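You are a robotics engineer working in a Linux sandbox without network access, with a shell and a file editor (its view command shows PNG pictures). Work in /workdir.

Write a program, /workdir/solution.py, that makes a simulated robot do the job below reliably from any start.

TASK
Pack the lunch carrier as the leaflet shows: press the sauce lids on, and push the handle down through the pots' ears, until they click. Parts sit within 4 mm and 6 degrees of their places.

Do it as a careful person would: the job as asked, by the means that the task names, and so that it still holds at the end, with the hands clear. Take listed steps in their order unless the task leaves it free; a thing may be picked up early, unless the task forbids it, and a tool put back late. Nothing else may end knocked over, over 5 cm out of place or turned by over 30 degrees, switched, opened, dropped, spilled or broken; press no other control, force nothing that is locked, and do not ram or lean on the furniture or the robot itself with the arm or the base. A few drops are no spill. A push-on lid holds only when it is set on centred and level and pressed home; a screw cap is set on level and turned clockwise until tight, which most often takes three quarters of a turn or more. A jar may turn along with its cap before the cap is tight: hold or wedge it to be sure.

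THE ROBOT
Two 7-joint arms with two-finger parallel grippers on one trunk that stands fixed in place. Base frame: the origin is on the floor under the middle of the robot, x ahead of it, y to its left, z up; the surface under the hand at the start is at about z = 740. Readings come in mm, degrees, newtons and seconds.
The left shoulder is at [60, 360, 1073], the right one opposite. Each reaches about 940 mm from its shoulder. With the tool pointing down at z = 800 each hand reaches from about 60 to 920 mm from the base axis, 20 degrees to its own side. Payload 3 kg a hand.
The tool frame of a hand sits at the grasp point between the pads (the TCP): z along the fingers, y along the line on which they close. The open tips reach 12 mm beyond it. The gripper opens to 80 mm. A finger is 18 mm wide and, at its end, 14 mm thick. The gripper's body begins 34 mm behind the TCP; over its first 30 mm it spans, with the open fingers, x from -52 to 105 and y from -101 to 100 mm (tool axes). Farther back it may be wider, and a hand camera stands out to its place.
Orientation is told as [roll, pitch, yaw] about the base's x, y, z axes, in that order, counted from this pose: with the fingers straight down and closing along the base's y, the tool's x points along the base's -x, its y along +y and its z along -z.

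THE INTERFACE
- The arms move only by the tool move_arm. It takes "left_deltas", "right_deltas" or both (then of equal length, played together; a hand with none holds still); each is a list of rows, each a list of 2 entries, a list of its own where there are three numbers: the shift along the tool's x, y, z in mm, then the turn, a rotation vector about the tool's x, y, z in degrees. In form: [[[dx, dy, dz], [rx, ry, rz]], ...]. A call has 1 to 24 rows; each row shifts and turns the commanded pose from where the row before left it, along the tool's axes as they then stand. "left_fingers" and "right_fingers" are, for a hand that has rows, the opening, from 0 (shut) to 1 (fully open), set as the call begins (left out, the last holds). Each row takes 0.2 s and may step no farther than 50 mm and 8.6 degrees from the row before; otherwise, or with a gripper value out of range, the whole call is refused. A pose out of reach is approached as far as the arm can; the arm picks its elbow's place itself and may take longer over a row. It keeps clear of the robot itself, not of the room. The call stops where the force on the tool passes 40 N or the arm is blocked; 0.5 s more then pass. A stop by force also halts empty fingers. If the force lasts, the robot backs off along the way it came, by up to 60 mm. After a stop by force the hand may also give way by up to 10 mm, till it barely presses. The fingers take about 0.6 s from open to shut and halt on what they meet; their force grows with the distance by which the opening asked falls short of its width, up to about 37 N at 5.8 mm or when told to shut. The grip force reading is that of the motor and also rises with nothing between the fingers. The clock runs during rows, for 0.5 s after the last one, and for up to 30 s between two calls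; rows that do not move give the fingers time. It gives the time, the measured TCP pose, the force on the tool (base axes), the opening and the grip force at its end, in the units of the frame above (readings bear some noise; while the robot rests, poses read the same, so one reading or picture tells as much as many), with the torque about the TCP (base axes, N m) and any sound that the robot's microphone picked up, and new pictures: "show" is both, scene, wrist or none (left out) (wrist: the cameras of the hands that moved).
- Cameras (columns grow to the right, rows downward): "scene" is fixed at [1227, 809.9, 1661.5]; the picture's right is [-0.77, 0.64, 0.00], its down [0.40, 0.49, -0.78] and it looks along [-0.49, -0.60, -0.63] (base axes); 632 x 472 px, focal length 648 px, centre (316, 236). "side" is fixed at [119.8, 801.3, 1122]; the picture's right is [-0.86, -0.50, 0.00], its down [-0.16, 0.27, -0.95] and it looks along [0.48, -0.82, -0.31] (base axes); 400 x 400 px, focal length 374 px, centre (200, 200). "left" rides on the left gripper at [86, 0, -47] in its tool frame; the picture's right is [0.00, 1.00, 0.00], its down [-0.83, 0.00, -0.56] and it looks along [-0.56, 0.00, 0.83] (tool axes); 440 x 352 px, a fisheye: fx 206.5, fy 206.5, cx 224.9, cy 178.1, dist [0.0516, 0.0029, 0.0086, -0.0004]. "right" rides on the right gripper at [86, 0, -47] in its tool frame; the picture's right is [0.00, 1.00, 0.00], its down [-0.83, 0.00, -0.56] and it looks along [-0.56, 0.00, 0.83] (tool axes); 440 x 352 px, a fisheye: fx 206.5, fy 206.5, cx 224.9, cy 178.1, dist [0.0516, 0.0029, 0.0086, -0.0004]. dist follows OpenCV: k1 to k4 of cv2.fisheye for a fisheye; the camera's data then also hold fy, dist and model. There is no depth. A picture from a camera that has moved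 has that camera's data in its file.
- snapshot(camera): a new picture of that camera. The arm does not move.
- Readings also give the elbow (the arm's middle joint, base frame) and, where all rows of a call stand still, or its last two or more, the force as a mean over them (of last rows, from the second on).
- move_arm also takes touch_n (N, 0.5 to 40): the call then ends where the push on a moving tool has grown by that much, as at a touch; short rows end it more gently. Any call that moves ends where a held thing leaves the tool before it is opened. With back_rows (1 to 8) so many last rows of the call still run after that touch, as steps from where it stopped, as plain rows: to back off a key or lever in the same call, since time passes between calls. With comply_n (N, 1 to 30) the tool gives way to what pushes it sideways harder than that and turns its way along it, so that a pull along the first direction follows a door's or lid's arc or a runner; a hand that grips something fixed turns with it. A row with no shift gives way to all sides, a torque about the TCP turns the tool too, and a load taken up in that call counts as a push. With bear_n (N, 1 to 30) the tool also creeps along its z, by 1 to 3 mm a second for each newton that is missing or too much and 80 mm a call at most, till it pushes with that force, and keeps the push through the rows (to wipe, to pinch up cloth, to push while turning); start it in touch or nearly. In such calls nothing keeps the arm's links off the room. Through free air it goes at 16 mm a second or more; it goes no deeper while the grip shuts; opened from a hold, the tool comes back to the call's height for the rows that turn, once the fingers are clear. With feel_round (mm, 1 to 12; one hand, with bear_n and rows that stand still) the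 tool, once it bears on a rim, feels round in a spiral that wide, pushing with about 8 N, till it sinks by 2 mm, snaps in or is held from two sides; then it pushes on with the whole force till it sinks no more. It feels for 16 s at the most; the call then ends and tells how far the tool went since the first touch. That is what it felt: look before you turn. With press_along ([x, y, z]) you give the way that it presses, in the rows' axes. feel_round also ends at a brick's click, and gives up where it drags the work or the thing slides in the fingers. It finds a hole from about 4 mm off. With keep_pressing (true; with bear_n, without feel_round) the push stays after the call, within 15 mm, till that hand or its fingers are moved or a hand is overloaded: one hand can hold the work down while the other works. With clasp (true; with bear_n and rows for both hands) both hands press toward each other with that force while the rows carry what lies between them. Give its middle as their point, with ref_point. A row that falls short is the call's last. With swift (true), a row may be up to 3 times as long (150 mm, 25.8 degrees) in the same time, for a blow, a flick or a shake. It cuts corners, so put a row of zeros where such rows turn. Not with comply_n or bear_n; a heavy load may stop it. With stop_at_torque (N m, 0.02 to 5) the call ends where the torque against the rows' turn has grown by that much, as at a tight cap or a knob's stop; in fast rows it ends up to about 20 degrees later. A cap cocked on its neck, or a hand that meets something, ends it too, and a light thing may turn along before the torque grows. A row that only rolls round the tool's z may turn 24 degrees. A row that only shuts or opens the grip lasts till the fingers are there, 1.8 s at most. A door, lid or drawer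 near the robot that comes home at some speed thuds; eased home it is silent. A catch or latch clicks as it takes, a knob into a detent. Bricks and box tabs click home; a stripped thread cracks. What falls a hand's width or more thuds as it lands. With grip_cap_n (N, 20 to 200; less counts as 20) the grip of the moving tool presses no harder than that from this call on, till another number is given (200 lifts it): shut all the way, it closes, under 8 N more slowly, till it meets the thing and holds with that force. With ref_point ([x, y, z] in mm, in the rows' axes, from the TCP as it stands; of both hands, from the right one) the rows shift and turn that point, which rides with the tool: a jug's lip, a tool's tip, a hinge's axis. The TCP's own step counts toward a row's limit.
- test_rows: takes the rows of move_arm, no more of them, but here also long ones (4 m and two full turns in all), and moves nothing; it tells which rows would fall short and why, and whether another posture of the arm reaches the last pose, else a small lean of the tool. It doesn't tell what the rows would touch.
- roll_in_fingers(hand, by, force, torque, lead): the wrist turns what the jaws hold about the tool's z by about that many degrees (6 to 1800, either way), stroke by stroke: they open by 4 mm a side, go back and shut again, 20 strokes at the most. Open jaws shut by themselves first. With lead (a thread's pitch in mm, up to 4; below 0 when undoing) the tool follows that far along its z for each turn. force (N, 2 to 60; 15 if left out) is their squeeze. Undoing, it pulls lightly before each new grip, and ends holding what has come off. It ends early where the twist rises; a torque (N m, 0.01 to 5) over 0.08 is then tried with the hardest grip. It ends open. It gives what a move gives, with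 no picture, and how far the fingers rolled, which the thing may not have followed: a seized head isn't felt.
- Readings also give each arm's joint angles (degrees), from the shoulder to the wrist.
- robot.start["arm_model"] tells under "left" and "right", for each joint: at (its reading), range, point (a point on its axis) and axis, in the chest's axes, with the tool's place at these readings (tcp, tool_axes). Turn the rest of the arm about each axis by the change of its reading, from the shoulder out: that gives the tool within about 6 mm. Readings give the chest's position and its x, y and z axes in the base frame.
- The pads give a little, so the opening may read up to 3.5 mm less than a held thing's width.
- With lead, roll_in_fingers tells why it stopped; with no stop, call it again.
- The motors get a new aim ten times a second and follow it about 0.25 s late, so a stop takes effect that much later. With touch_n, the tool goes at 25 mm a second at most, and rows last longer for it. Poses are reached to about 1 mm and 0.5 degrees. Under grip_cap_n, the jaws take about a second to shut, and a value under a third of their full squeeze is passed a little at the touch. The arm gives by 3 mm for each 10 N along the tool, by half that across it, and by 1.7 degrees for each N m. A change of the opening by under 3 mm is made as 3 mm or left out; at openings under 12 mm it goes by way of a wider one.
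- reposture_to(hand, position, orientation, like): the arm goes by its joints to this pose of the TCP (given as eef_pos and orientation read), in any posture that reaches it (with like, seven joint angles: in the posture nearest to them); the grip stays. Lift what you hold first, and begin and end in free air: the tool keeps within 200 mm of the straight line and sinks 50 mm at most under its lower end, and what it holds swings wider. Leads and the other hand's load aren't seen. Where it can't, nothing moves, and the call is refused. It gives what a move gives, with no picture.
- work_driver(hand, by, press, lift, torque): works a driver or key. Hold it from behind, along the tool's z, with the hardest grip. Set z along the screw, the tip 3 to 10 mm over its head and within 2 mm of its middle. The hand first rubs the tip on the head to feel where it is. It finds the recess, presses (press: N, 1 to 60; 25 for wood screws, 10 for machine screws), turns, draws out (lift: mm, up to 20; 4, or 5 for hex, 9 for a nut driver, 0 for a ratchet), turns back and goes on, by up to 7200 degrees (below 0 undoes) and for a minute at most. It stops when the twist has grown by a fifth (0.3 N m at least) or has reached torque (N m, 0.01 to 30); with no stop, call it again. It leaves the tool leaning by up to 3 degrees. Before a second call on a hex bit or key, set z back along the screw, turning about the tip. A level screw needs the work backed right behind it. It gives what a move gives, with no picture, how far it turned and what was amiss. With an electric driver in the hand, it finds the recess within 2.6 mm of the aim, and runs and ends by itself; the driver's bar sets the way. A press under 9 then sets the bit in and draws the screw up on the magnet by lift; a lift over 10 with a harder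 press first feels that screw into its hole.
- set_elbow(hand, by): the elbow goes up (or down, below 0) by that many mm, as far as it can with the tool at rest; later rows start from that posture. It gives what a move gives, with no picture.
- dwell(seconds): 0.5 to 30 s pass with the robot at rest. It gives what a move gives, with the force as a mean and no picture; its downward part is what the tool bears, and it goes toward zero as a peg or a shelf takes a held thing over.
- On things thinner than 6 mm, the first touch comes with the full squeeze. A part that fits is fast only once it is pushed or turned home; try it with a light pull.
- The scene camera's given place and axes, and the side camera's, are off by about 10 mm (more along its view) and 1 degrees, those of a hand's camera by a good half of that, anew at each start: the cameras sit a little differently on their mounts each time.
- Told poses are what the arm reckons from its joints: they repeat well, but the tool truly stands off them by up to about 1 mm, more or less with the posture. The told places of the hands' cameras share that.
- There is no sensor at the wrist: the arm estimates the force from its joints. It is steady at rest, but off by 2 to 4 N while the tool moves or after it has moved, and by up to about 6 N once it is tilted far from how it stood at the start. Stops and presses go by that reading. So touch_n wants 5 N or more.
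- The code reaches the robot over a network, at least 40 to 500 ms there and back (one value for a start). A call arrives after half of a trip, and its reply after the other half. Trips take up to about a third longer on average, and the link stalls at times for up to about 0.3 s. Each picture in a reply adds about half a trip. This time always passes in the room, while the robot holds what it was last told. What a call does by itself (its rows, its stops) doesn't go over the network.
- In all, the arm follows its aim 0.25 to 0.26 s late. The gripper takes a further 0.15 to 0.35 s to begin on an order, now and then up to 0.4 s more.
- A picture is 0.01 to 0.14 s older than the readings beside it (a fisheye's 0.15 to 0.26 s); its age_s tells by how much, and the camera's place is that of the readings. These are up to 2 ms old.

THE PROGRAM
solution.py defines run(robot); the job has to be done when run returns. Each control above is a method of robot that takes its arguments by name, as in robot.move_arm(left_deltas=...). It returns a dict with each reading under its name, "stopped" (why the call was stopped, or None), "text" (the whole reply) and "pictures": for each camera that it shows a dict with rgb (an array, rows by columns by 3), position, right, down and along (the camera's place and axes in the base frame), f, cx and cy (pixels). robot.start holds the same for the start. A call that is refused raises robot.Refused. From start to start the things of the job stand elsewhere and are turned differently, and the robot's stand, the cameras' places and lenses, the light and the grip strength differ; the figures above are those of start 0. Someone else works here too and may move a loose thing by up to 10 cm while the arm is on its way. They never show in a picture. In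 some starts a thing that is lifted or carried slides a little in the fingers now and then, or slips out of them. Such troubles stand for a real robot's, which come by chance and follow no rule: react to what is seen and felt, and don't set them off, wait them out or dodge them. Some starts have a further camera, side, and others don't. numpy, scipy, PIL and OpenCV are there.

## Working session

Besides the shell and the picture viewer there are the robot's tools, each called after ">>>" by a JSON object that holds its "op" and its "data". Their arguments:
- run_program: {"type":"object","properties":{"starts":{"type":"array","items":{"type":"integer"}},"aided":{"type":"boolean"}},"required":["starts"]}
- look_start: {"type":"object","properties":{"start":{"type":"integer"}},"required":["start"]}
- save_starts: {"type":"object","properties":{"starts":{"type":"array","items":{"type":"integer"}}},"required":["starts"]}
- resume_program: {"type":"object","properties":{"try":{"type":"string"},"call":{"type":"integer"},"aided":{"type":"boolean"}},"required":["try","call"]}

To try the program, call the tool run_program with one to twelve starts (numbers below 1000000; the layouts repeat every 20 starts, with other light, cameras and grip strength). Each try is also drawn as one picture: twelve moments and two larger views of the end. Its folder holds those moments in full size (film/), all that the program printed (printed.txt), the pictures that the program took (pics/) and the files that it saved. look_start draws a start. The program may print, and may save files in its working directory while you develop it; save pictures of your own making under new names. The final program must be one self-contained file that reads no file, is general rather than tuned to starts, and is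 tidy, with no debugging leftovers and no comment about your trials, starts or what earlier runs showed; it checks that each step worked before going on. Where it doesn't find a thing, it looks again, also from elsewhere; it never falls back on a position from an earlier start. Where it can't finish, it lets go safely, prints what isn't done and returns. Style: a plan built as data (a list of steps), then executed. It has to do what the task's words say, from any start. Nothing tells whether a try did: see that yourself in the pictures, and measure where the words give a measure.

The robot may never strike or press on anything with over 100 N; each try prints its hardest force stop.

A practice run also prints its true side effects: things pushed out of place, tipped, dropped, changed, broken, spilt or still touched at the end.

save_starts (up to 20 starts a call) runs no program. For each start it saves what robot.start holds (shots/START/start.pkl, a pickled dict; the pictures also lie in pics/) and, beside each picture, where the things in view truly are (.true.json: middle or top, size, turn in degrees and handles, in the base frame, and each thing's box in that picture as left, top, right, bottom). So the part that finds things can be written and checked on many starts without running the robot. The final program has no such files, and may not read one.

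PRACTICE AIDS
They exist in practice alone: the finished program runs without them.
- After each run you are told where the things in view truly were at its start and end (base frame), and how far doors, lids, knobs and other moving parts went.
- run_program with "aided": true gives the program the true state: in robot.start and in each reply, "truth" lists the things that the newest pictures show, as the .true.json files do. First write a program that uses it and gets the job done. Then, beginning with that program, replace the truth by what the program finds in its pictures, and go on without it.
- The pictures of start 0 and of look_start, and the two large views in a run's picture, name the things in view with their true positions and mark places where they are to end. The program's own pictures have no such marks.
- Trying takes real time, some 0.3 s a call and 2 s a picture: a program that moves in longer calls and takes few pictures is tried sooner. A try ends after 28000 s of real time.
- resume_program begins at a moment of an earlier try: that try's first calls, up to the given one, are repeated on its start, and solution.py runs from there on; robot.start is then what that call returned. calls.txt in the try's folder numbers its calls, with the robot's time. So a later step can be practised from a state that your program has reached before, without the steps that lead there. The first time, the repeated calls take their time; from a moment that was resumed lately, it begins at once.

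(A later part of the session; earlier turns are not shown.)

>>> {"op": "run_program", "data": {"starts": [1241,1242,1244,1246,1248,1250,1251,1253,1255,1256,1257,1258], "aided": true}}

```text
start 1241: the program ran to its end; ended at 1008 s after 479 calls; force stops 0; side effects: none; picture: runs/039_start1241/film.png
truly, at the start (base frame, mm): blue carrier pot middle [640.0, -100.0, 773.0], turned -90.0 degrees; yellow carrier pot middle [683.0, 75.0, 773.0], turned -90.0 degrees; green carrier pot middle [469.0, 10.0, 773.0], turned 89.0 degrees; red carrier lid middle [751.0, 260.0, 763.0], turned 180.0 degrees; boiled potato middle [816.0, -444.0, 756.0], turned -4.0 degrees; corn cob slice middle [779.0, -367.0, 753.0], turned -13.0 degrees; boiled potato middle [718.0, -294.0, 764.0], turned -40.0 degrees; corn cob slice middle [550.0, -280.0, 761.0], turned 88.0 degrees; boiled potato middle [647.0, -225.0, 764.0], turned 10.0 degrees; corn cob slice middle [499.0, -195.0, 761.0], turned 28.0 degrees; boiled potato middle [646.0, -293.0, 764.0], turned 60.0 degrees; corn cob slice middle [491.0, -324.0, 761.0], turned 170.0 degrees; chilli sauce cup middle [526.0, 342.0, 759.0], turned -164.0 degrees; chilli sauce cup middle [560.0, 210.0, 762.0], turned -90.0 degrees; sauce cup lid middle [447.0, 331.0, 749.0], turned -49.0 degrees; sauce cup lid middle [629.0, 331.0, 752.0], turned 11.0 degrees
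truly, at the end (base frame, mm): blue carrier pot middle [640.0, -100.0, 773.0], turned -90.0 degrees; yellow carrier pot middle [640.0, -101.0, 818.0], turned -91.0 degrees; green carrier pot middle [640.0, -100.0, 863.0], turned 90.0 degrees; red carrier lid middle [751.0, 260.0, 763.0], turned 180.0 degrees; boiled potato middle [612.0, -73.0, 769.0], turned 54.0 degrees; corn cob slice middle [613.0, -127.0, 811.0], turned -59.0 degrees; boiled potato middle [613.0, -127.0, 769.0], turned -130.0 degrees; corn cob slice middle [612.0, -74.0, 811.0], turned 44.0 degrees; boiled potato middle [667.0, -73.0, 769.0], turned -45.0 degrees; corn cob slice middle [665.0, -129.0, 811.0], turned -91.0 degrees; boiled potato middle [666.0, -127.0, 769.0], turned 75.0 degrees; corn cob slice middle [555.0, -287.0, 766.0], turned 0.0 degrees; chilli sauce cup middle [639.0, -128.0, 857.0], turned -148.0 degrees; chilli sauce cup middle [639.0, -70.0, 857.0], turned -89.0 degrees; sauce cup lid middle [447.0, 331.0, 749.0], turned -49.0 degrees; sauce cup lid middle [629.0, 331.0, 752.0], turned 11.0 degrees
a potato into each quarter of the blue pot: the fingers missed the potato
the yellow pot onto the blue one: the right hand did not arrive: stopped in row 6 (right hand): the held thing left the tool; the commanded pose is now the measured one
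a corn slice into each quarter of the yellow pot: the right hand did not arrive: stopped in row 24 (right hand): the held thing left the tool; the commanded pose is now the measured one
a corn slice into each quarter of the yellow pot: the corn slice is not where it was seen
a sauce cup into each ring of the green pot: INJECTED
The lunch carrier is packed.

start 1242: the program ran to its end; ended at 835 s after 398 calls; force stops 0; side effects: none; picture: runs/039_start1242/film.png
truly, at the start (base frame, mm): blue carrier pot middle [678.0, -46.0, 773.0], turned 178.0 degrees; yellow carrier pot middle [682.0, 124.0, 773.0], turned -90.0 degrees; green carrier pot middle [521.0, 124.0, 773.0], turned -90.0 degrees; red carrier lid middle [752.0, 321.0, 763.0], turned 107.0 degrees; boiled potato middle [536.0, -274.0, 764.0], turned 166.0 degrees; corn cob slice middle [647.0, -204.0, 761.0], turned 160.0 degrees; boiled potato middle [717.0, -244.0, 764.0], turned -40.0 degrees; corn cob slice middle [633.0, -279.0, 761.0], turned 178.0 degrees; boiled potato middle [528.0, -55.0, 764.0], turned -2.0 degrees; corn cob slice middle [481.0, -219.0, 761.0], turned 91.0 degrees; boiled potato middle [818.0, -301.0, 756.0], turned -87.0 degrees; corn cob slice middle [763.0, -373.0, 759.0], turned 21.0 degrees; chilli sauce cup middle [560.0, 334.0, 762.0], turned -90.0 degrees; chilli sauce cup middle [549.0, 268.0, 762.0], turned 86.0 degrees; sauce cup lid middle [456.0, 371.0, 751.0], turned 2.0 degrees; sauce cup lid middle [464.0, 243.0, 752.0], turned -178.0 degrees
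truly, at the end (base frame, mm): blue carrier pot middle [678.0, -46.0, 773.0], turned 178.0 degrees; yellow carrier pot middle [677.0, -47.0, 818.0], turned 177.0 degrees; green carrier pot middle [677.0, -45.0, 863.0], turned 177.0 degrees; red carrier lid middle [752.0, 321.0, 763.0], turned 107.0 degrees; boiled potato middle [707.0, -19.0, 769.0], turned 118.0 degrees; corn cob slice middle [702.0, -75.0, 811.0], turned -158.0 degrees; boiled potato middle [652.0, -18.0, 769.0], turned 78.0 degrees; corn cob slice middle [649.0, -73.0, 811.0], turned 130.0 degrees; boiled potato middle [703.0, -75.0, 769.0], turned 10.0 degrees; corn cob slice middle [707.0, -20.0, 811.0], turned -168.0 degrees; boiled potato middle [650.0, -71.0, 769.0], turned -90.0 degrees; corn cob slice middle [651.0, -19.0, 811.0], turned 59.0 degrees; chilli sauce cup middle [707.0, -47.0, 857.0], turned 177.0 degrees; chilli sauce cup middle [648.0, -44.0, 857.0], turned 24.0 degrees; sauce cup lid middle [456.0, 371.0, 751.0], turned 2.0 degrees; sauce cup lid middle [464.0, 243.0, 752.0], turned -178.0 degrees
a corn slice into each quarter of the yellow pot: INJECTED
a corn slice into each quarter of the yellow pot: the right hand did not arrive: out of reach
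a sauce cup into each ring of the green pot: INJECTED
The lunch carrier is packed.

start 1244: the program ran to its end; ended at 1015 s after 499 calls; force stops 0; side effects: none; picture: runs/039_start1244/film.png
truly, at the start (base frame, mm): blue carrier pot middle [640.0, -150.0, 773.0], turned -90.0 degrees; yellow carrier pot middle [683.0, 25.0, 773.0], turned -90.0 degrees; green carrier pot middle [486.0, -11.0, 773.0], turned 92.0 degrees; red carrier lid middle [699.0, 295.0, 762.0], turned 2.0 degrees; boiled potato middle [718.0, -276.0, 764.0], turned -90.0 degrees; corn cob slice middle [559.0, -323.0, 761.0], turned 151.0 degrees; boiled potato middle [779.0, -449.0, 756.0], turned 172.0 degrees; corn cob slice middle [472.0, -399.0, 761.0], turned -17.0 degrees; boiled potato middle [647.0, -275.0, 764.0], turned 10.0 degrees; corn cob slice middle [475.0, -253.0, 761.0], turned 77.0 degrees; boiled potato middle [706.0, -362.0, 764.0], turned -116.0 degrees; corn cob slice middle [640.0, -358.0, 761.0], turned -59.0 degrees; chilli sauce cup middle [560.0, 235.0, 762.0], turned -90.0 degrees; chilli sauce cup middle [560.0, 160.0, 762.0], turned -90.0 degrees; sauce cup lid middle [480.0, 275.0, 752.0], turned -134.0 degrees; sauce cup lid middle [485.0, 160.0, 752.0], turned -90.0 degrees
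truly, at the end (base frame, mm): blue carrier pot middle [640.0, -150.0, 773.0], turned -90.0 degrees; yellow carrier pot middle [640.0, -151.0, 818.0], turned -90.0 degrees; green carrier pot middle [640.0, -150.0, 863.0], turned 90.0 degrees; red carrier lid middle [699.0, 296.0, 762.0], turned 2.0 degrees; boiled potato middle [614.0, -178.0, 769.0], turned -74.0 degrees; corn cob slice middle [612.0, -124.0, 811.0], turned -134.0 degrees; boiled potato middle [667.0, -176.0, 769.0], turned -53.0 degrees; corn cob slice middle [613.0, -179.0, 811.0], turned 28.0 degrees; boiled potato middle [668.0, -123.0, 769.0], turned -5.0 degrees; corn cob slice middle [667.0, -179.0, 811.0], turned 179.0 degrees; boiled potato middle [614.0, -123.0, 769.0], turned -10.0 degrees; corn cob slice middle [668.0, -126.0, 811.0], turned -74.0 degrees; chilli sauce cup middle [639.0, -180.0, 857.0], turned -82.0 degrees; chilli sauce cup middle [640.0, -121.0, 857.0], turned -45.0 degrees; sauce cup lid middle [480.0, 275.0, 752.0], turned -134.0 degrees; sauce cup lid middle [485.0, 160.0, 752.0], turned -90.0 degrees
a potato into each quarter of the blue pot: the right hand did not arrive: stopped in row 6 (right hand): the held thing left the tool; the commanded pose is now the measured one
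a potato into each quarter of the blue pot: the right hand did not arrive: stopped in row 15 (right hand): the held thing left the tool; the commanded pose is now the measured one
a corn slice into each quarter of the yellow pot: the corn slice can't be made out from near
a corn slice into each quarter of the yellow pot: the corn slice can't be made out from near
a corn slice into each quarter of the yellow pot: the toppled corn slice is not where it was seen
a sauce cup into each ring of the green pot: the left hand did not arrive: stopped in row 5 (left hand): the held thing left the tool; the commanded pose is now the measured one
The lunch carrier is packed.

start 1246: the program ran to its end; ended at 1062 s after 413 calls; force stops 0; side effects: none; picture: runs/039_start1246/film.png
truly, at the start (base frame, mm): blue carrier pot middle [640.0, -150.0, 773.0], turned -90.0 degrees; yellow carrier pot middle [683.0, 25.0, 773.0], turned -90.0 degrees; green carrier pot middle [522.0, 25.0, 773.0], turned -90.0 degrees; red carrier lid middle [745.0, 205.0, 763.0], turned -107.0 degrees; boiled potato middle [718.0, -276.0, 764.0], turned -90.0 degrees; corn cob slice middle [560.0, -275.0, 761.0], turned -90.0 degrees; boiled potato middle [627.0, -363.0, 764.0], turned 32.0 degrees; corn cob slice middle [705.0, -368.0, 761.0], turned -173.0 degrees; boiled potato middle [647.0, -275.0, 764.0], turned 10.0 degrees; corn cob slice middle [546.0, -369.0, 761.0], turned -136.0 degrees; boiled potato middle [459.0, -426.0, 764.0], turned -172.0 degrees; corn cob slice middle [509.0, -298.0, 761.0], turned 87.0 degrees; chilli sauce cup middle [560.0, 235.0, 762.0], turned -90.0 degrees; chilli sauce cup middle [618.0, 159.0, 762.0], turned 61.0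 degrees; sauce cup lid middle [485.0, 235.0, 752.0], turned -90.0 degrees; sauce cup lid middle [485.0, 160.0, 752.0], turned -90.0 degrees
truly, at the end (base frame, mm): blue carrier pot middle [640.0, -150.0, 773.0], turned -90.0 degrees; yellow carrier pot middle [640.0, -150.0, 818.0], turned -90.0 degrees; green carrier pot middle [522.0, 25.0, 773.0], turned -90.0 degrees; red carrier lid middle [745.0, 205.0, 763.0], turned -107.0 degrees; boiled potato middle [614.0, -123.0, 769.0], turned -45.0 degrees; corn cob slice middle [690.0, -258.0, 766.0], turned -172.0 degrees; boiled potato middle [613.0, -176.0, 769.0], turned 31.0 degrees; corn cob slice middle [614.0, -176.0, 811.0], turned -105.0 degrees; boiled potato middle [667.0, -122.0, 769.0], turned -5.0 degrees; corn cob slice middle [614.0, -123.0, 811.0], turned -90.0 degrees; boiled potato middle [667.0, -178.0, 769.0], turned -37.0 degrees; corn cob slice middle [667.0, -122.0, 811.0], turned 28.0 degrees; chilli sauce cup middle [560.0, 235.0, 762.0], turned -90.0 degrees; chilli sauce cup middle [618.0, 159.0, 762.0], turned 61.0 degrees; sauce cup lid middle [485.0, 235.0, 752.0], turned -90.0 degrees; sauce cup lid middle [485.0, 160.0, 752.0], turned -90.0 degrees
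a corn slice into each quarter of the yellow pot: INJECTED
a corn slice into each quarter of the yellow pot: the corn slice can't be made out from near
a corn slice into each quarter of the yellow pot: no loose corn slice is known
Not done: a corn slice into each quarter of the yellow pot; the green pot onto the yellow one; a sauce cup into each ring of the green pot. Reason: a corn slice is missing.

start 1248: the program ran to its end; ended at 868 s after 383 calls; force stops 0; side effects: none; picture: runs/039_start1248/film.png
truly, at the start (base frame, mm): blue carrier pot middle [642.0, -269.0, 773.0], turned -90.0 degrees; yellow carrier pot middle [684.0, -94.0, 773.0], turned -90.0 degrees; green carrier pot middle [523.0, -95.0, 773.0], turned -90.0 degrees; red carrier lid middle [733.0, 157.0, 763.0], turned -47.0 degrees; boiled potato middle [785.0, -578.0, 756.0], turned 69.0 degrees; corn cob slice middle [563.0, -394.0, 761.0], turned -90.0 degrees; boiled potato middle [698.0, -479.0, 764.0], turned 116.0 degrees; corn cob slice middle [727.0, -392.0, 761.0], turned 64.0 degrees; boiled potato middle [531.0, -239.0, 764.0], turned 81.0 degrees; corn cob slice middle [491.0, -395.0, 761.0], turned -90.0 degrees; boiled potato middle [631.0, -466.0, 764.0], turned 39.0 degrees; corn cob slice middle [473.0, -504.0, 761.0], turned 179.0 degrees; chilli sauce cup middle [559.0, 116.0, 762.0], turned -90.0 degrees; chilli sauce cup middle [560.0, 41.0, 762.0], turned -90.0 degrees; sauce cup lid middle [477.0, 179.0, 749.0], turned 42.0 degrees; sauce cup lid middle [484.0, 86.0, 752.0], turned 132.0 degrees
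truly, at the end (base frame, mm): blue carrier pot middle [642.0, -269.0, 773.0], turned -90.0 degrees; yellow carrier pot middle [642.0, -269.0, 818.0], turned -89.0 degrees; green carrier pot middle [642.0, -269.0, 863.0], turned -89.0 degrees; red carrier lid middle [733.0, 157.0, 763.0], turned -47.0 degrees; boiled potato middle [614.0, -243.0, 769.0], turned -109.0 degrees; corn cob slice middle [669.0, -242.0, 811.0], turned -74.0 degrees; boiled potato middle [614.0, -294.0, 769.0], turned 71.0 degrees; corn cob slice middle [614.0, -296.0, 811.0], turned -26.0 degrees; boiled potato middle [670.0, -240.0, 769.0], turned 96.0 degrees; corn cob slice middle [668.0, -296.0, 811.0], turned 180.0 degrees; boiled potato middle [671.0, -297.0, 769.0], turned -6.0 degrees; corn cob slice middle [616.0, -243.0, 811.0], turned 149.0 degrees; chilli sauce cup middle [641.0, -299.0, 857.0], turned 0.0 degrees; chilli sauce cup middle [642.0, -239.0, 857.0], turned -59.0 degrees; sauce cup lid middle [477.0, 179.0, 749.0], turned 42.0 degrees; sauce cup lid middle [484.0, 86.0, 752.0], turned 132.0 degrees
a potato into each quarter of the blue pot: the fingers missed the potato
a corn slice into each quarter of the yellow pot: INJECTED
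a sauce cup into each ring of the green pot: INJECTED
The lunch carrier is packed.

start 1250: the program ran to its end; ended at 822 s after 371 calls; force stops 0; side effects: none; picture: runs/039_start1250/film.png
truly, at the start (base frame, mm): blue carrier pot middle [640.0, -200.0, 773.0], turned -90.0 degrees; yellow carrier pot middle [683.0, -25.0, 773.0], turned -90.0 degrees; green carrier pot middle [522.0, -25.0, 773.0], turned -90.0 degrees; red carrier lid middle [679.0, 193.0, 763.0], turned 164.0 degrees; boiled potato middle [747.0, -293.0, 764.0], turned 57.0 degrees; corn cob slice middle [602.0, -405.0, 761.0], turned 101.0 degrees; boiled potato middle [669.0, -358.0, 764.0], turned -1.0 degrees; corn cob slice middle [755.0, -525.0, 761.0], turned -168.0 degrees; boiled potato middle [583.0, -323.0, 764.0], turned -37.0 degrees; corn cob slice middle [469.0, -458.0, 761.0], turned -6.0 degrees; boiled potato middle [485.0, -298.0, 764.0], turned 9.0 degrees; corn cob slice middle [488.0, -366.0, 761.0], turned -21.0 degrees; chilli sauce cup middle [560.0, 185.0, 762.0], turned -90.0 degrees; chilli sauce cup middle [560.0, 110.0, 762.0], turned -90.0 degrees; sauce cup lid middle [478.0, 234.0, 751.0], turned 72.0 degrees; sauce cup lid middle [468.0, 148.0, 752.0], turned -66.0 degrees
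truly, at the end (base frame, mm): blue carrier pot middle [640.0, -200.0, 773.0], turned -90.0 degrees; yellow carrier pot middle [639.0, -199.0, 818.0], turned -90.0 degrees; green carrier pot middle [639.0, -200.0, 863.0], turned -89.0 degrees; red carrier lid middle [679.0, 193.0, 763.0], turned 164.0 degrees; boiled potato middle [667.0, -226.0, 769.0], turned 57.0 degrees; corn cob slice middle [614.0, -173.0, 811.0], turned 150.0 degrees; boiled potato middle [613.0, -226.0, 769.0], turned -46.0 degrees; corn cob slice middle [613.0, -226.0, 811.0], turned 132.0 degrees; boiled potato middle [614.0, -172.0, 769.0], turned 39.0 degrees; corn cob slice middle [666.0, -227.0, 811.0], turned -120.0 degrees; boiled potato middle [667.0, -174.0, 769.0], turned -66.0 degrees; corn cob slice middle [667.0, -172.0, 811.0], turned -95.0 degrees; chilli sauce cup middle [640.0, -228.0, 857.0], turned -150.0 degrees; chilli sauce cup middle [639.0, -171.0, 857.0], turned -59.0 degrees; sauce cup lid middle [478.0, 234.0, 751.0], turned 72.0 degrees; sauce cup lid middle [468.0, 148.0, 752.0], turned -66.0 degrees
a corn slice into each quarter of the yellow pot: INJECTED
a sauce cup into each ring of the green pot: the left hand did not arrive: out of reach
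The lunch carrier is packed.

start 1251: the program ran to its end; ended at 1113 s after 476 calls; force stops 0; side effects: none; picture: runs/039_start1251/film.png
truly, at the start (base frame, mm): blue carrier pot middle [640.0, -200.0, 773.0], turned -90.0 degrees; yellow carrier pot middle [683.0, -25.0, 773.0], turned -90.0 degrees; green carrier pot middle [522.0, -25.0, 773.0], turned -90.0 degrees; red carrier lid middle [754.0, 202.0, 763.0], turned -117.0 degrees; boiled potato middle [818.0, -463.0, 756.0], turned -31.0 degrees; corn cob slice middle [576.0, -355.0, 761.0], turned -82.0 degrees; boiled potato middle [582.0, -419.0, 764.0], turned -62.0 degrees; corn cob slice middle [470.0, -511.0, 761.0], turned -129.0 degrees; boiled potato middle [647.0, -325.0, 764.0], turned 10.0 degrees; corn cob slice middle [488.0, -325.0, 761.0], turned -90.0 degrees; boiled potato middle [646.0, -393.0, 764.0], turned 60.0 degrees; corn cob slice middle [461.0, -433.0, 761.0], turned 103.0 degrees; chilli sauce cup middle [560.0, 185.0, 762.0], turned -90.0 degrees; chilli sauce cup middle [560.0, 110.0, 762.0], turned -90.0 degrees; sauce cup lid middle [485.0, 185.0, 752.0], turned -90.0 degrees; sauce cup lid middle [485.0, 110.0, 752.0], turned -90.0 degrees
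truly, at the end (base frame, mm): blue carrier pot middle [640.0, -200.0, 773.0], turned -90.0 degrees; yellow carrier pot middle [639.0, -200.0, 818.0], turned -90.0 degrees; green carrier pot middle [639.0, -201.0, 863.0], turned -90.0 degrees; red carrier lid middle [754.0, 202.0, 763.0], turned -117.0 degrees; boiled potato middle [666.0, -226.0, 769.0], turned 70.0 degrees; corn cob slice middle [612.0, -173.0, 811.0], turned -22.0 degrees; boiled potato middle [613.0, -174.0, 769.0], turned -3.0 degrees; corn cob slice middle [612.0, -227.0, 811.0], turned -120.0 degrees; boiled potato middle [613.0, -225.0, 769.0], turned 100.0 degrees; corn cob slice middle [666.0, -173.0, 811.0], turned -165.0 degrees; boiled potato middle [667.0, -173.0, 769.0], turned 18.0 degrees; corn cob slice middle [666.0, -227.0, 811.0], turned 106.0 degrees; chilli sauce cup middle [639.0, -231.0, 857.0], turned 142.0 degrees; chilli sauce cup middle [639.0, -171.0, 857.0], turned -45.0 degrees; sauce cup lid middle [485.0, 185.0, 752.0], turned -90.0 degrees; sauce cup lid middle [485.0, 110.0, 752.0], turned -90.0 degrees
a potato into each quarter of the blue pot: the fingers missed the potato
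a corn slice into each quarter of the yellow pot: INJECTED
a corn slice into each quarter of the yellow pot: the right hand did not arrive: out of reach
a sauce cup into each ring of the green pot: the left hand did not arrive: stopped in row 9 (left hand): the held thing left the tool; the commanded pose is now the measured one
The lunch carrier is packed.

start 1253: the program ran to its end; ended at 839 s after 400 calls; force stops 0; side effects: none; picture: runs/039_start1253/film.png
truly, at the start (base frame, mm): blue carrier pot middle [640.0, -150.0, 773.0], turned -90.0 degrees; yellow carrier pot middle [683.0, 25.0, 773.0], turned -90.0 degrees; green carrier pot middle [522.0, 25.0, 773.0], turned -90.0 degrees; red carrier lid middle [773.0, 209.0, 762.0], turned -29.0 degrees; boiled potato middle [828.0, -447.0, 758.0], turned -169.0 degrees; corn cob slice middle [470.0, -429.0, 761.0], turned -4.0 degrees; boiled potato middle [736.0, -310.0, 764.0], turned -128.0 degrees; corn cob slice middle [558.0, -320.0, 761.0], turned -123.0 degrees; boiled potato middle [647.0, -275.0, 764.0], turned 10.0 degrees; corn cob slice middle [496.0, -245.0, 761.0], turned 53.0 degrees; boiled potato middle [646.0, -343.0, 764.0], turned 60.0 degrees; corn cob slice middle [474.0, -340.0, 761.0], turned -143.0 degrees; chilli sauce cup middle [564.0, 289.0, 759.0], turned -22.0 degrees; chilli sauce cup middle [560.0, 160.0, 762.0], turned -90.0 degrees; sauce cup lid middle [468.0, 277.0, 752.0], turned 80.0 degrees; sauce cup lid middle [478.0, 176.0, 752.0], turned 140.0 degrees
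truly, at the end (base frame, mm): blue carrier pot middle [640.0, -150.0, 773.0], turned -90.0 degrees; yellow carrier pot middle [640.0, -150.0, 818.0], turned -89.0 degrees; green carrier pot middle [641.0, -151.0, 863.0], turned -90.0 degrees; red carrier lid middle [773.0, 209.0, 762.0], turned -29.0 degrees; boiled potato middle [665.0, -177.0, 769.0], turned -120.0 degrees; corn cob slice middle [613.0, -177.0, 811.0], turned 42.0 degrees; boiled potato middle [613.0, -177.0, 769.0], turned 156.0 degrees; corn cob slice middle [667.0, -123.0, 811.0], turned -168.0 degrees; boiled potato middle [668.0, -123.0, 769.0], turned -35.0 degrees; corn cob slice middle [614.0, -123.0, 811.0], turned 105.0 degrees; boiled potato middle [612.0, -122.0, 769.0], turned 151.0 degrees; corn cob slice middle [667.0, -177.0, 811.0], turned -151.0 degrees; chilli sauce cup middle [642.0, -181.0, 857.0], turned -129.0 degrees; chilli sauce cup middle [642.0, -121.0, 857.0], turned -46.0 degrees; sauce cup lid middle [468.0, 277.0, 752.0], turned 80.0 degrees; sauce cup lid middle [478.0, 176.0, 752.0], turned 140.0 degrees
a corn slice into each quarter of the yellow pot: INJECTED
a sauce cup into each ring of the green pot: INJECTED
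The lunch carrier is packed.

start 1255: the program ran to its end; ended at 618 s after 313 calls; force stops 0; side effects: none; picture: runs/039_start1255/film.png
truly, at the start (base frame, mm): blue carrier pot middle [640.0, -50.0, 773.0], turned -90.0 degrees; yellow carrier pot middle [683.0, 125.0, 773.0], turned -90.0 degrees; green carrier pot middle [522.0, 125.0, 773.0], turned -90.0 degrees; red carrier lid middle [748.0, 370.0, 763.0], turned -25.0 degrees; boiled potato middle [718.0, -176.0, 764.0], turned -90.0 degrees; corn cob slice middle [554.0, -279.0, 761.0], turned -92.0 degrees; boiled potato middle [718.0, -244.0, 764.0], turned -40.0 degrees; corn cob slice middle [771.0, -336.0, 757.0], turned -61.0 degrees; boiled potato middle [620.0, -170.0, 764.0], turned -59.0 degrees; corn cob slice middle [488.0, -175.0, 761.0], turned -90.0 degrees; boiled potato middle [646.0, -243.0, 764.0], turned 60.0 degrees; corn cob slice middle [488.0, -243.0, 761.0], turned -90.0 degrees; chilli sauce cup middle [566.0, 393.0, 758.0], turned -6.0 degrees; chilli sauce cup middle [555.0, 301.0, 762.0], turned -161.0 degrees; sauce cup lid middle [495.0, 396.0, 749.0], turned -169.0 degrees; sauce cup lid middle [440.0, 262.0, 752.0], turned -125.0 degrees
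truly, at the end (base frame, mm): blue carrier pot middle [640.0, -50.0, 773.0], turned -90.0 degrees; yellow carrier pot middle [639.0, -50.0, 818.0], turned -90.0 degrees; green carrier pot middle [640.0, -49.0, 863.0], turned -90.0 degrees; red carrier lid middle [748.0, 370.0, 763.0], turned -25.0 degrees; boiled potato middle [612.0, -77.0, 769.0], turned 180.0 degrees; corn cob slice middle [613.0, -23.0, 811.0], turned -47.0 degrees; boiled potato middle [667.0, -77.0, 769.0], turned -25.0 degrees; corn cob slice middle [668.0, -77.0, 811.0], turned -121.0 degrees; boiled potato middle [668.0, -23.0, 769.0], turned -74.0 degrees; corn cob slice middle [667.0, -22.0, 811.0], turned -165.0 degrees; boiled potato middle [612.0, -21.0, 769.0], turned 150.0 degrees; corn cob slice middle [612.0, -78.0, 811.0], turned -75.0 degrees; chilli sauce cup middle [640.0, -78.0, 857.0], turned -127.0 degrees; chilli sauce cup middle [641.0, -19.0, 857.0], turned -176.0 degrees; sauce cup lid middle [495.0, 396.0, 749.0], turned -169.0 degrees; sauce cup lid middle [440.0, 262.0, 752.0], turned -125.0 degrees
a corn slice into each quarter of the yellow pot: INJECTED
the green pot onto the yellow one: the green pot can't be made out from near
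a sauce cup into each ring of the green pot: INJECTED
The lunch carrier is packed.

start 1256: the program ran to its end; ended at 1934 s after 809 calls; force stops 0; side effects: none; picture: runs/039_start1256/film.png
truly, at the start (base frame, mm): blue carrier pot middle [640.0, -50.0, 773.0], turned -90.0 degrees; yellow carrier pot middle [683.0, 125.0, 773.0], turned -90.0 degrees; green carrier pot middle [481.0, 96.0, 773.0], turned -84.0 degrees; red carrier lid middle [770.0, 352.0, 762.0], turned 3.0 degrees; boiled potato middle [718.0, -176.0, 764.0], turned -90.0 degrees; corn cob slice middle [558.0, -273.0, 761.0], turned 116.0 degrees; boiled potato middle [734.0, -303.0, 764.0], turned 140.0 degrees; corn cob slice middle [463.0, -327.0, 761.0], turned 59.0 degrees; boiled potato middle [647.0, -175.0, 764.0], turned 10.0 degrees; corn cob slice middle [488.0, -175.0, 761.0], turned -90.0 degrees; boiled potato middle [624.0, -264.0, 764.0], turned -178.0 degrees; corn cob slice middle [488.0, -243.0, 761.0], turned -90.0 degrees; chilli sauce cup middle [555.0, 369.0, 762.0], turned 87.0 degrees; chilli sauce cup middle [507.0, 249.0, 762.0], turned -5.0 degrees; sauce cup lid middle [635.0, 258.0, 752.0], turned -131.0 degrees; sauce cup lid middle [428.0, -68.0, 750.0], turned -108.0 degrees
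truly, at the end (base frame, mm): blue carrier pot middle [640.0, -50.0, 773.0], turned -90.0 degrees; yellow carrier pot middle [641.0, -50.0, 818.0], turned -91.0 degrees; green carrier pot middle [481.0, 96.0, 773.0], turned -84.0 degrees; red carrier lid middle [770.0, 352.0, 762.0], turned 3.0 degrees; boiled potato middle [667.0, -77.0, 769.0], turned -94.0 degrees; corn cob slice middle [558.0, -273.0, 761.0], turned 116.0 degrees; boiled potato middle [615.0, -77.0, 769.0], turned 91.0 degrees; corn cob slice middle [463.0, -327.0, 761.0], turned 59.0 degrees; boiled potato middle [669.0, -23.0, 769.0], turned -5.0 degrees; corn cob slice middle [614.0, -23.0, 816.0], turned 44.0 degrees; boiled potato middle [613.0, -24.0, 769.0], turned -88.0 degrees; corn cob slice middle [488.0, -243.0, 761.0], turned -90.0 degrees; chilli sauce cup middle [555.0, 369.0, 762.0], turned 87.0 degrees; chilli sauce cup middle [507.0, 249.0, 762.0], turned -5.0 degrees; sauce cup lid middle [635.0, 258.0, 752.0], turned -131.0 degrees; sauce cup lid middle [428.0, -68.0, 750.0], turned -108.0 degrees
a potato into each quarter of the blue pot: the right hand did not arrive: stopped in row 6 (right hand): the held thing left the tool; the commanded pose is now the measured one
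a potato into each quarter of the blue pot: the fingers missed the potato
a corn slice into each quarter of the yellow pot: INJECTED
a corn slice into each quarter of the yellow pot: no hand can right the toppled corn slice
a corn slice into each quarter of the yellow pot: no hand can right the toppled corn slice
a corn slice into each quarter of the yellow pot: no hand can right the toppled corn slice
a corn slice into each quarter of the yellow pot: no hand can right the toppled corn slice
a corn slice into each quarter of the yellow pot: no hand can right the toppled corn slice
a corn slice into each quarter of the yellow pot: no hand can right the toppled corn slice
a corn slice into each quarter of the yellow pot: no hand can right the toppled corn slice
a corn slice into each quarter of the yellow pot: no hand can right the toppled corn slice
a corn slice into each quarter of the yellow pot: no hand can right the toppled corn slice
a corn slice into each quarter of the yellow pot: no hand can right the toppled corn slice
Not done: a corn slice into each quarter of the yellow pot; the green pot onto the yellow one; a sauce cup into each ring of the green pot. Reason: dev time limit.

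start 1257: the program ran to its end; ended at 805 s after 398 calls; force stops 0; side effects: none; picture: runs/039_start1257/film.png
truly, at the start (base frame, mm): blue carrier pot middle [587.0, -205.0, 773.0], turned -172.0 degrees; yellow carrier pot middle [684.0, -20.0, 773.0], turned -90.0 degrees; green carrier pot middle [490.0, -24.0, 773.0], turned -92.0 degrees; red carrier lid middle [739.0, 199.0, 763.0], turned 61.0 degrees; boiled potato middle [745.0, -312.0, 764.0], turned -22.0 degrees; corn cob slice middle [516.0, -395.0, 761.0], turned -146.0 degrees; boiled potato middle [741.0, -376.0, 764.0], turned -113.0 degrees; corn cob slice middle [477.0, -499.0, 761.0], turned 176.0 degrees; boiled potato middle [649.0, -321.0, 764.0], turned 10.0 degrees; corn cob slice middle [571.0, -327.0, 761.0], turned 130.0 degrees; boiled potato middle [623.0, -411.0, 764.0], turned -160.0 degrees; corn cob slice middle [777.0, -489.0, 757.0], turned -168.0 degrees; chilli sauce cup middle [551.0, 231.0, 762.0], turned -61.0 degrees; chilli sauce cup middle [560.0, 114.0, 762.0], turned -90.0 degrees; sauce cup lid middle [461.0, 215.0, 752.0], turned 60.0 degrees; sauce cup lid middle [485.0, 113.0, 752.0], turned -90.0 degrees
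truly, at the end (base frame, mm): blue carrier pot middle [587.0, -205.0, 773.0], turned -172.0 degrees; yellow carrier pot middle [586.0, -205.0, 818.0], turned -172.0 degrees; green carrier pot middle [586.0, -204.0, 863.0], turned -172.0 degrees; red carrier lid middle [739.0, 199.0, 763.0], turned 61.0 degrees; boiled potato middle [565.0, -236.0, 769.0], turned -93.0 degrees; corn cob slice middle [617.0, -228.0, 811.0], turned -32.0 degrees; boiled potato middle [557.0, -182.0, 769.0], turned -16.0 degrees; corn cob slice middle [609.0, -175.0, 811.0], turned 139.0 degrees; boiled potato middle [618.0, -228.0, 769.0], turned -83.0 degrees; corn cob slice middle [555.0, -183.0, 811.0], turned -162.0 degrees; boiled potato middle [610.0, -175.0, 769.0], turned 178.0 degrees; corn cob slice middle [564.0, -236.0, 811.0], turned 158.0 degrees; chilli sauce cup middle [557.0, -209.0, 857.0], turned -50.0 degrees; chilli sauce cup middle [616.0, -200.0, 857.0], turned -126.0 degrees; sauce cup lid middle [461.0, 215.0, 752.0], turned 60.0 degrees; sauce cup lid middle [485.0, 113.0, 752.0], turned -90.0 degrees
a potato into each quarter of the blue pot: the right hand did not arrive: stopped in row 17 (right hand): the held thing left the tool; the commanded pose is now the measured one
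a corn slice into each quarter of the yellow pot: INJECTED
a sauce cup into each ring of the green pot: INJECTED
The lunch carrier is packed.

start 1258: the program ran to its end; ended at 945 s after 422 calls; force stops 0; side effects: none; picture: runs/039_start1258/film.png
truly, at the start (base frame, mm): blue carrier pot middle [640.0, -50.0, 773.0], turned -90.0 degrees; yellow carrier pot middle [683.0, 125.0, 773.0], turned -90.0 degrees; green carrier pot middle [522.0, 125.0, 773.0], turned -90.0 degrees; red carrier lid middle [685.0, 395.0, 762.0], turned 75.0 degrees; boiled potato middle [827.0, -333.0, 757.0], turned 93.0 degrees; corn cob slice middle [560.0, -175.0, 761.0], turned -90.0 degrees; boiled potato middle [744.0, -156.0, 764.0], turned -109.0 degrees; corn cob slice middle [462.0, -340.0, 761.0], turned -180.0 degrees; boiled potato middle [647.0, -175.0, 764.0], turned 10.0 degrees; corn cob slice middle [488.0, -175.0, 761.0], turned -90.0 degrees; boiled potato middle [729.0, -260.0, 764.0], turned -34.0 degrees; corn cob slice middle [527.0, -264.0, 761.0], turned 55.0 degrees; chilli sauce cup middle [585.0, 262.0, 762.0], turned -54.0 degrees; chilli sauce cup middle [485.0, 390.0, 759.0], turned 23.0 degrees; sauce cup lid middle [676.0, 253.0, 752.0], turned 34.0 degrees; sauce cup lid middle [471.0, 262.0, 752.0], turned 3.0 degrees
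truly, at the end (base frame, mm): blue carrier pot middle [640.0, -50.0, 773.0], turned -90.0 degrees; yellow carrier pot middle [640.0, -51.0, 818.0], turned -90.0 degrees; green carrier pot middle [640.0, -50.0, 863.0], turned -90.0 degrees; red carrier lid middle [685.0, 395.0, 762.0], turned 75.0 degrees; boiled potato middle [666.0, -76.0, 769.0], turned 74.0 degrees; corn cob slice middle [667.0, -24.0, 811.0], turned -30.0 degrees; boiled potato middle [612.0, -76.0, 769.0], turned 161.0 degrees; corn cob slice middle [613.0, -78.0, 811.0], turned -150.0 degrees; boiled potato middle [612.0, -24.0, 769.0], turned 56.0 degrees; corn cob slice middle [667.0, -78.0, 811.0], turned 60.0 degrees; boiled potato middle [667.0, -23.0, 769.0], turned -4.0 degrees; corn cob slice middle [613.0, -24.0, 811.0], turned 84.0 degrees; chilli sauce cup middle [640.0, -81.0, 857.0], turned -101.0 degrees; chilli sauce cup middle [639.0, -21.0, 857.0], turned -66.0 degrees; sauce cup lid middle [676.0, 253.0, 752.0], turned 34.0 degrees; sauce cup lid middle [471.0, 262.0, 752.0], turned 3.0 degrees
a corn slice into each quarter of the yellow pot: the right hand did not arrive: out of reach
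a corn slice into each quarter of the yellow pot: a move was refused: it found no way there; nothing moved
a sauce cup into each ring of the green pot: the left hand did not arrive: out of reach
The lunch carrier is packed.
```

```bash
cd /workdir; ls dev dev/src; wc -l dev/src/*; ls runs | tail -15
```

```text
dev:
base.py
cal1.py
cal2.py
cal3.py
camlib.py
col2.py
colstat.py
devlog.py
ds.py
exp1.py
exp2.py
exp3.py
exp4.py
exp5.py
exp6.py
final_030.py
final_035.py
hd1.py
hd2.py
leaf.py
lg.sh
m.py
meas1.py
mk.sh
mock.py
mont.py
mounts.pkl
off.py
old
p_fit.py
p_get.py
p_lib.py
p_map.py
p_show.py
p_sum.py
p_test.py
p_test2.py
p_test3.py
q.py
rec.py
rs.sh
seats.pkl
shp.py
shp2.py
shp3.py
src
src_015
src_017
src_022
src_023
src_025
src_026
src_027
src_028
src_029
src_030
src_035
stress.py
t1.py
t10.py
t11.py
t12.py
t13.py
t14.py
t2.py
t3.py
t4.py
t5.py
t6.py
t7.py
t8.py
t9.py
t_board.py
t_cand.py
t_cup.py
t_err.py
t_hold.py
t_leaf.py
t_plan.py
t_route.py
t_scene.py
t_top.py
t_top2.py
t_top3.py
t_y.py
topple.py
x_402.py
x_ab.py
x_ab2.py
x_b.py
x_bl.py
x_c.py
x_dc.py
x_dr.py
x_end.py
x_facet.py
x_fin.py
x_fs.py
x_fs2.py
x_gy.py
x_h.py
x_hd.py
x_hold.py
x_hue.py
x_iv.py
x_lid.py
x_nu.py
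x_pt.py
x_pv.py
x_rad.py
x_red.py
x_sl.py
x_st.py
yaw1.py

dev/src:
10_geometry.py
20_view.py
30_things.py
40_scene.py
50_hand.py
60_job.py
  140 dev/src/10_geometry.py
  248 dev/src/20_view.py
  217 dev/src/30_things.py
  275 dev/src/40_scene.py
  206 dev/src/50_hand.py
  561 dev/src/60_job.py
 1647 total
037_start1237
037_start1239
038_start1222
039_start1241
039_start1242
039_start1244
039_start1246
039_start1248
039_start1250
039_start1251
039_start1253
039_start1255
039_start1256
039_start1257
039_start1258
```

```bash
cd /workdir; wc runs/039_start1241/log.txt; cut -c1-200 runs/039_start1241/log.txt | grep -n -i -E "TOPPLED|FINDTOP|ROLL|UNWIND|mishap|step|inspect|stray|slip" | head -90
```

```text
  724 12930 73035 runs/039_start1241/log.txt
66:TAG inspect potato
96:TAG inspect potato
157:TAG inspect potato
172:ROLL 175 -> 120 right cost 149 potato[ 815.2 -444.   740.4]y0.0t0.0 pick [ 814.6 -447.3  764.1]rpy[  0. -25.  80.] put [ 655.  -286.9  770.5]rpy[-0. 40. 90.]
199:ROLL 126 -> 95 right cost 93 potato[ 651.  -296.1  748.2]y60.0t0.0 pick [ 650.  -299.3  771.9]rpy[  0. -25.  72.] put [ 555.  -436.9  770.5]rpy[-0. 40. 90.]
246:TAG inspect potato
304:TAG inspect yellow pot
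317:FINDTOP 0.65 False corn slice[ 550.1 -281.1  748.1]y0.0t0.1 | true-est [-0.1  1.1 -0.1] tilt 0
342:TOPPLED corn slice[671.   33.1 749.7]y-65.0t0.0 | true-est [1.  0.9 3.3] tilt 90
346:ROLL 90 -> 85 right cost 113 corn slice[671.   33.1 749.7]y-65.0t0.0 pick [669.4  36.5 773.1]rpy[  0.  28. 115.] put [ 530.  -436.9  770.5]rpy[ 0. 40. 90.]
371:FINDTOP 0.55 True corn slice[ 530.3 -441.6  750.4]y-91.3t0.0 | true-est [ 0.7 -0.4  2.6] tilt 90
374:ROLL 90 -> 91 right cost 53 corn slice[ 530.3 -441.6  750.4]y-91.3t0.0 pick [ 530.2 -445.   774.1]rpy[ -0. -25.  89.] put [ 530.  -436.9  770.5]rpy[ 0. 40. 90.]
415:TAG inspect corn slice
426:FINDTOP 0.71 False corn slice[ 498.7 -196.2  748. ]y75.0t0.0 | true-est [ 0.3  1.2 -0. ] tilt 0
444:TAG inspect corn slice
489:TAG inspect corn slice
500:FINDTOP 0.48 True corn slice[ 665.4 -221.2  749.3]y104.8t0.0 | true-est [ 0.6 -0.8  3.7] tilt 90
503:ROLL 90 -> 93 right cost 111 corn slice[ 665.4 -221.2  749.3]y104.8t0.0 pick [ 665.8 -222.8  773.6]rpy[  0. -12. 105.] put [ 555.  -295.4  771.7]rpy[ -0. -25.  90.]
550:TAG inspect corn slice
554:FINDTOP 0.63 False corn slice[665.6 -77.2 804.2]y90.5t7.1 | true-est [ 2.5  2.9 -6.1] tilt 0
572:TAG inspect corn slice
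588:TAG inspect corn slice
616:TAG inspect green pot
630:TAG inspect green pot
658:TAG inspect sauce cup
714:TAG inspect sauce cup
```

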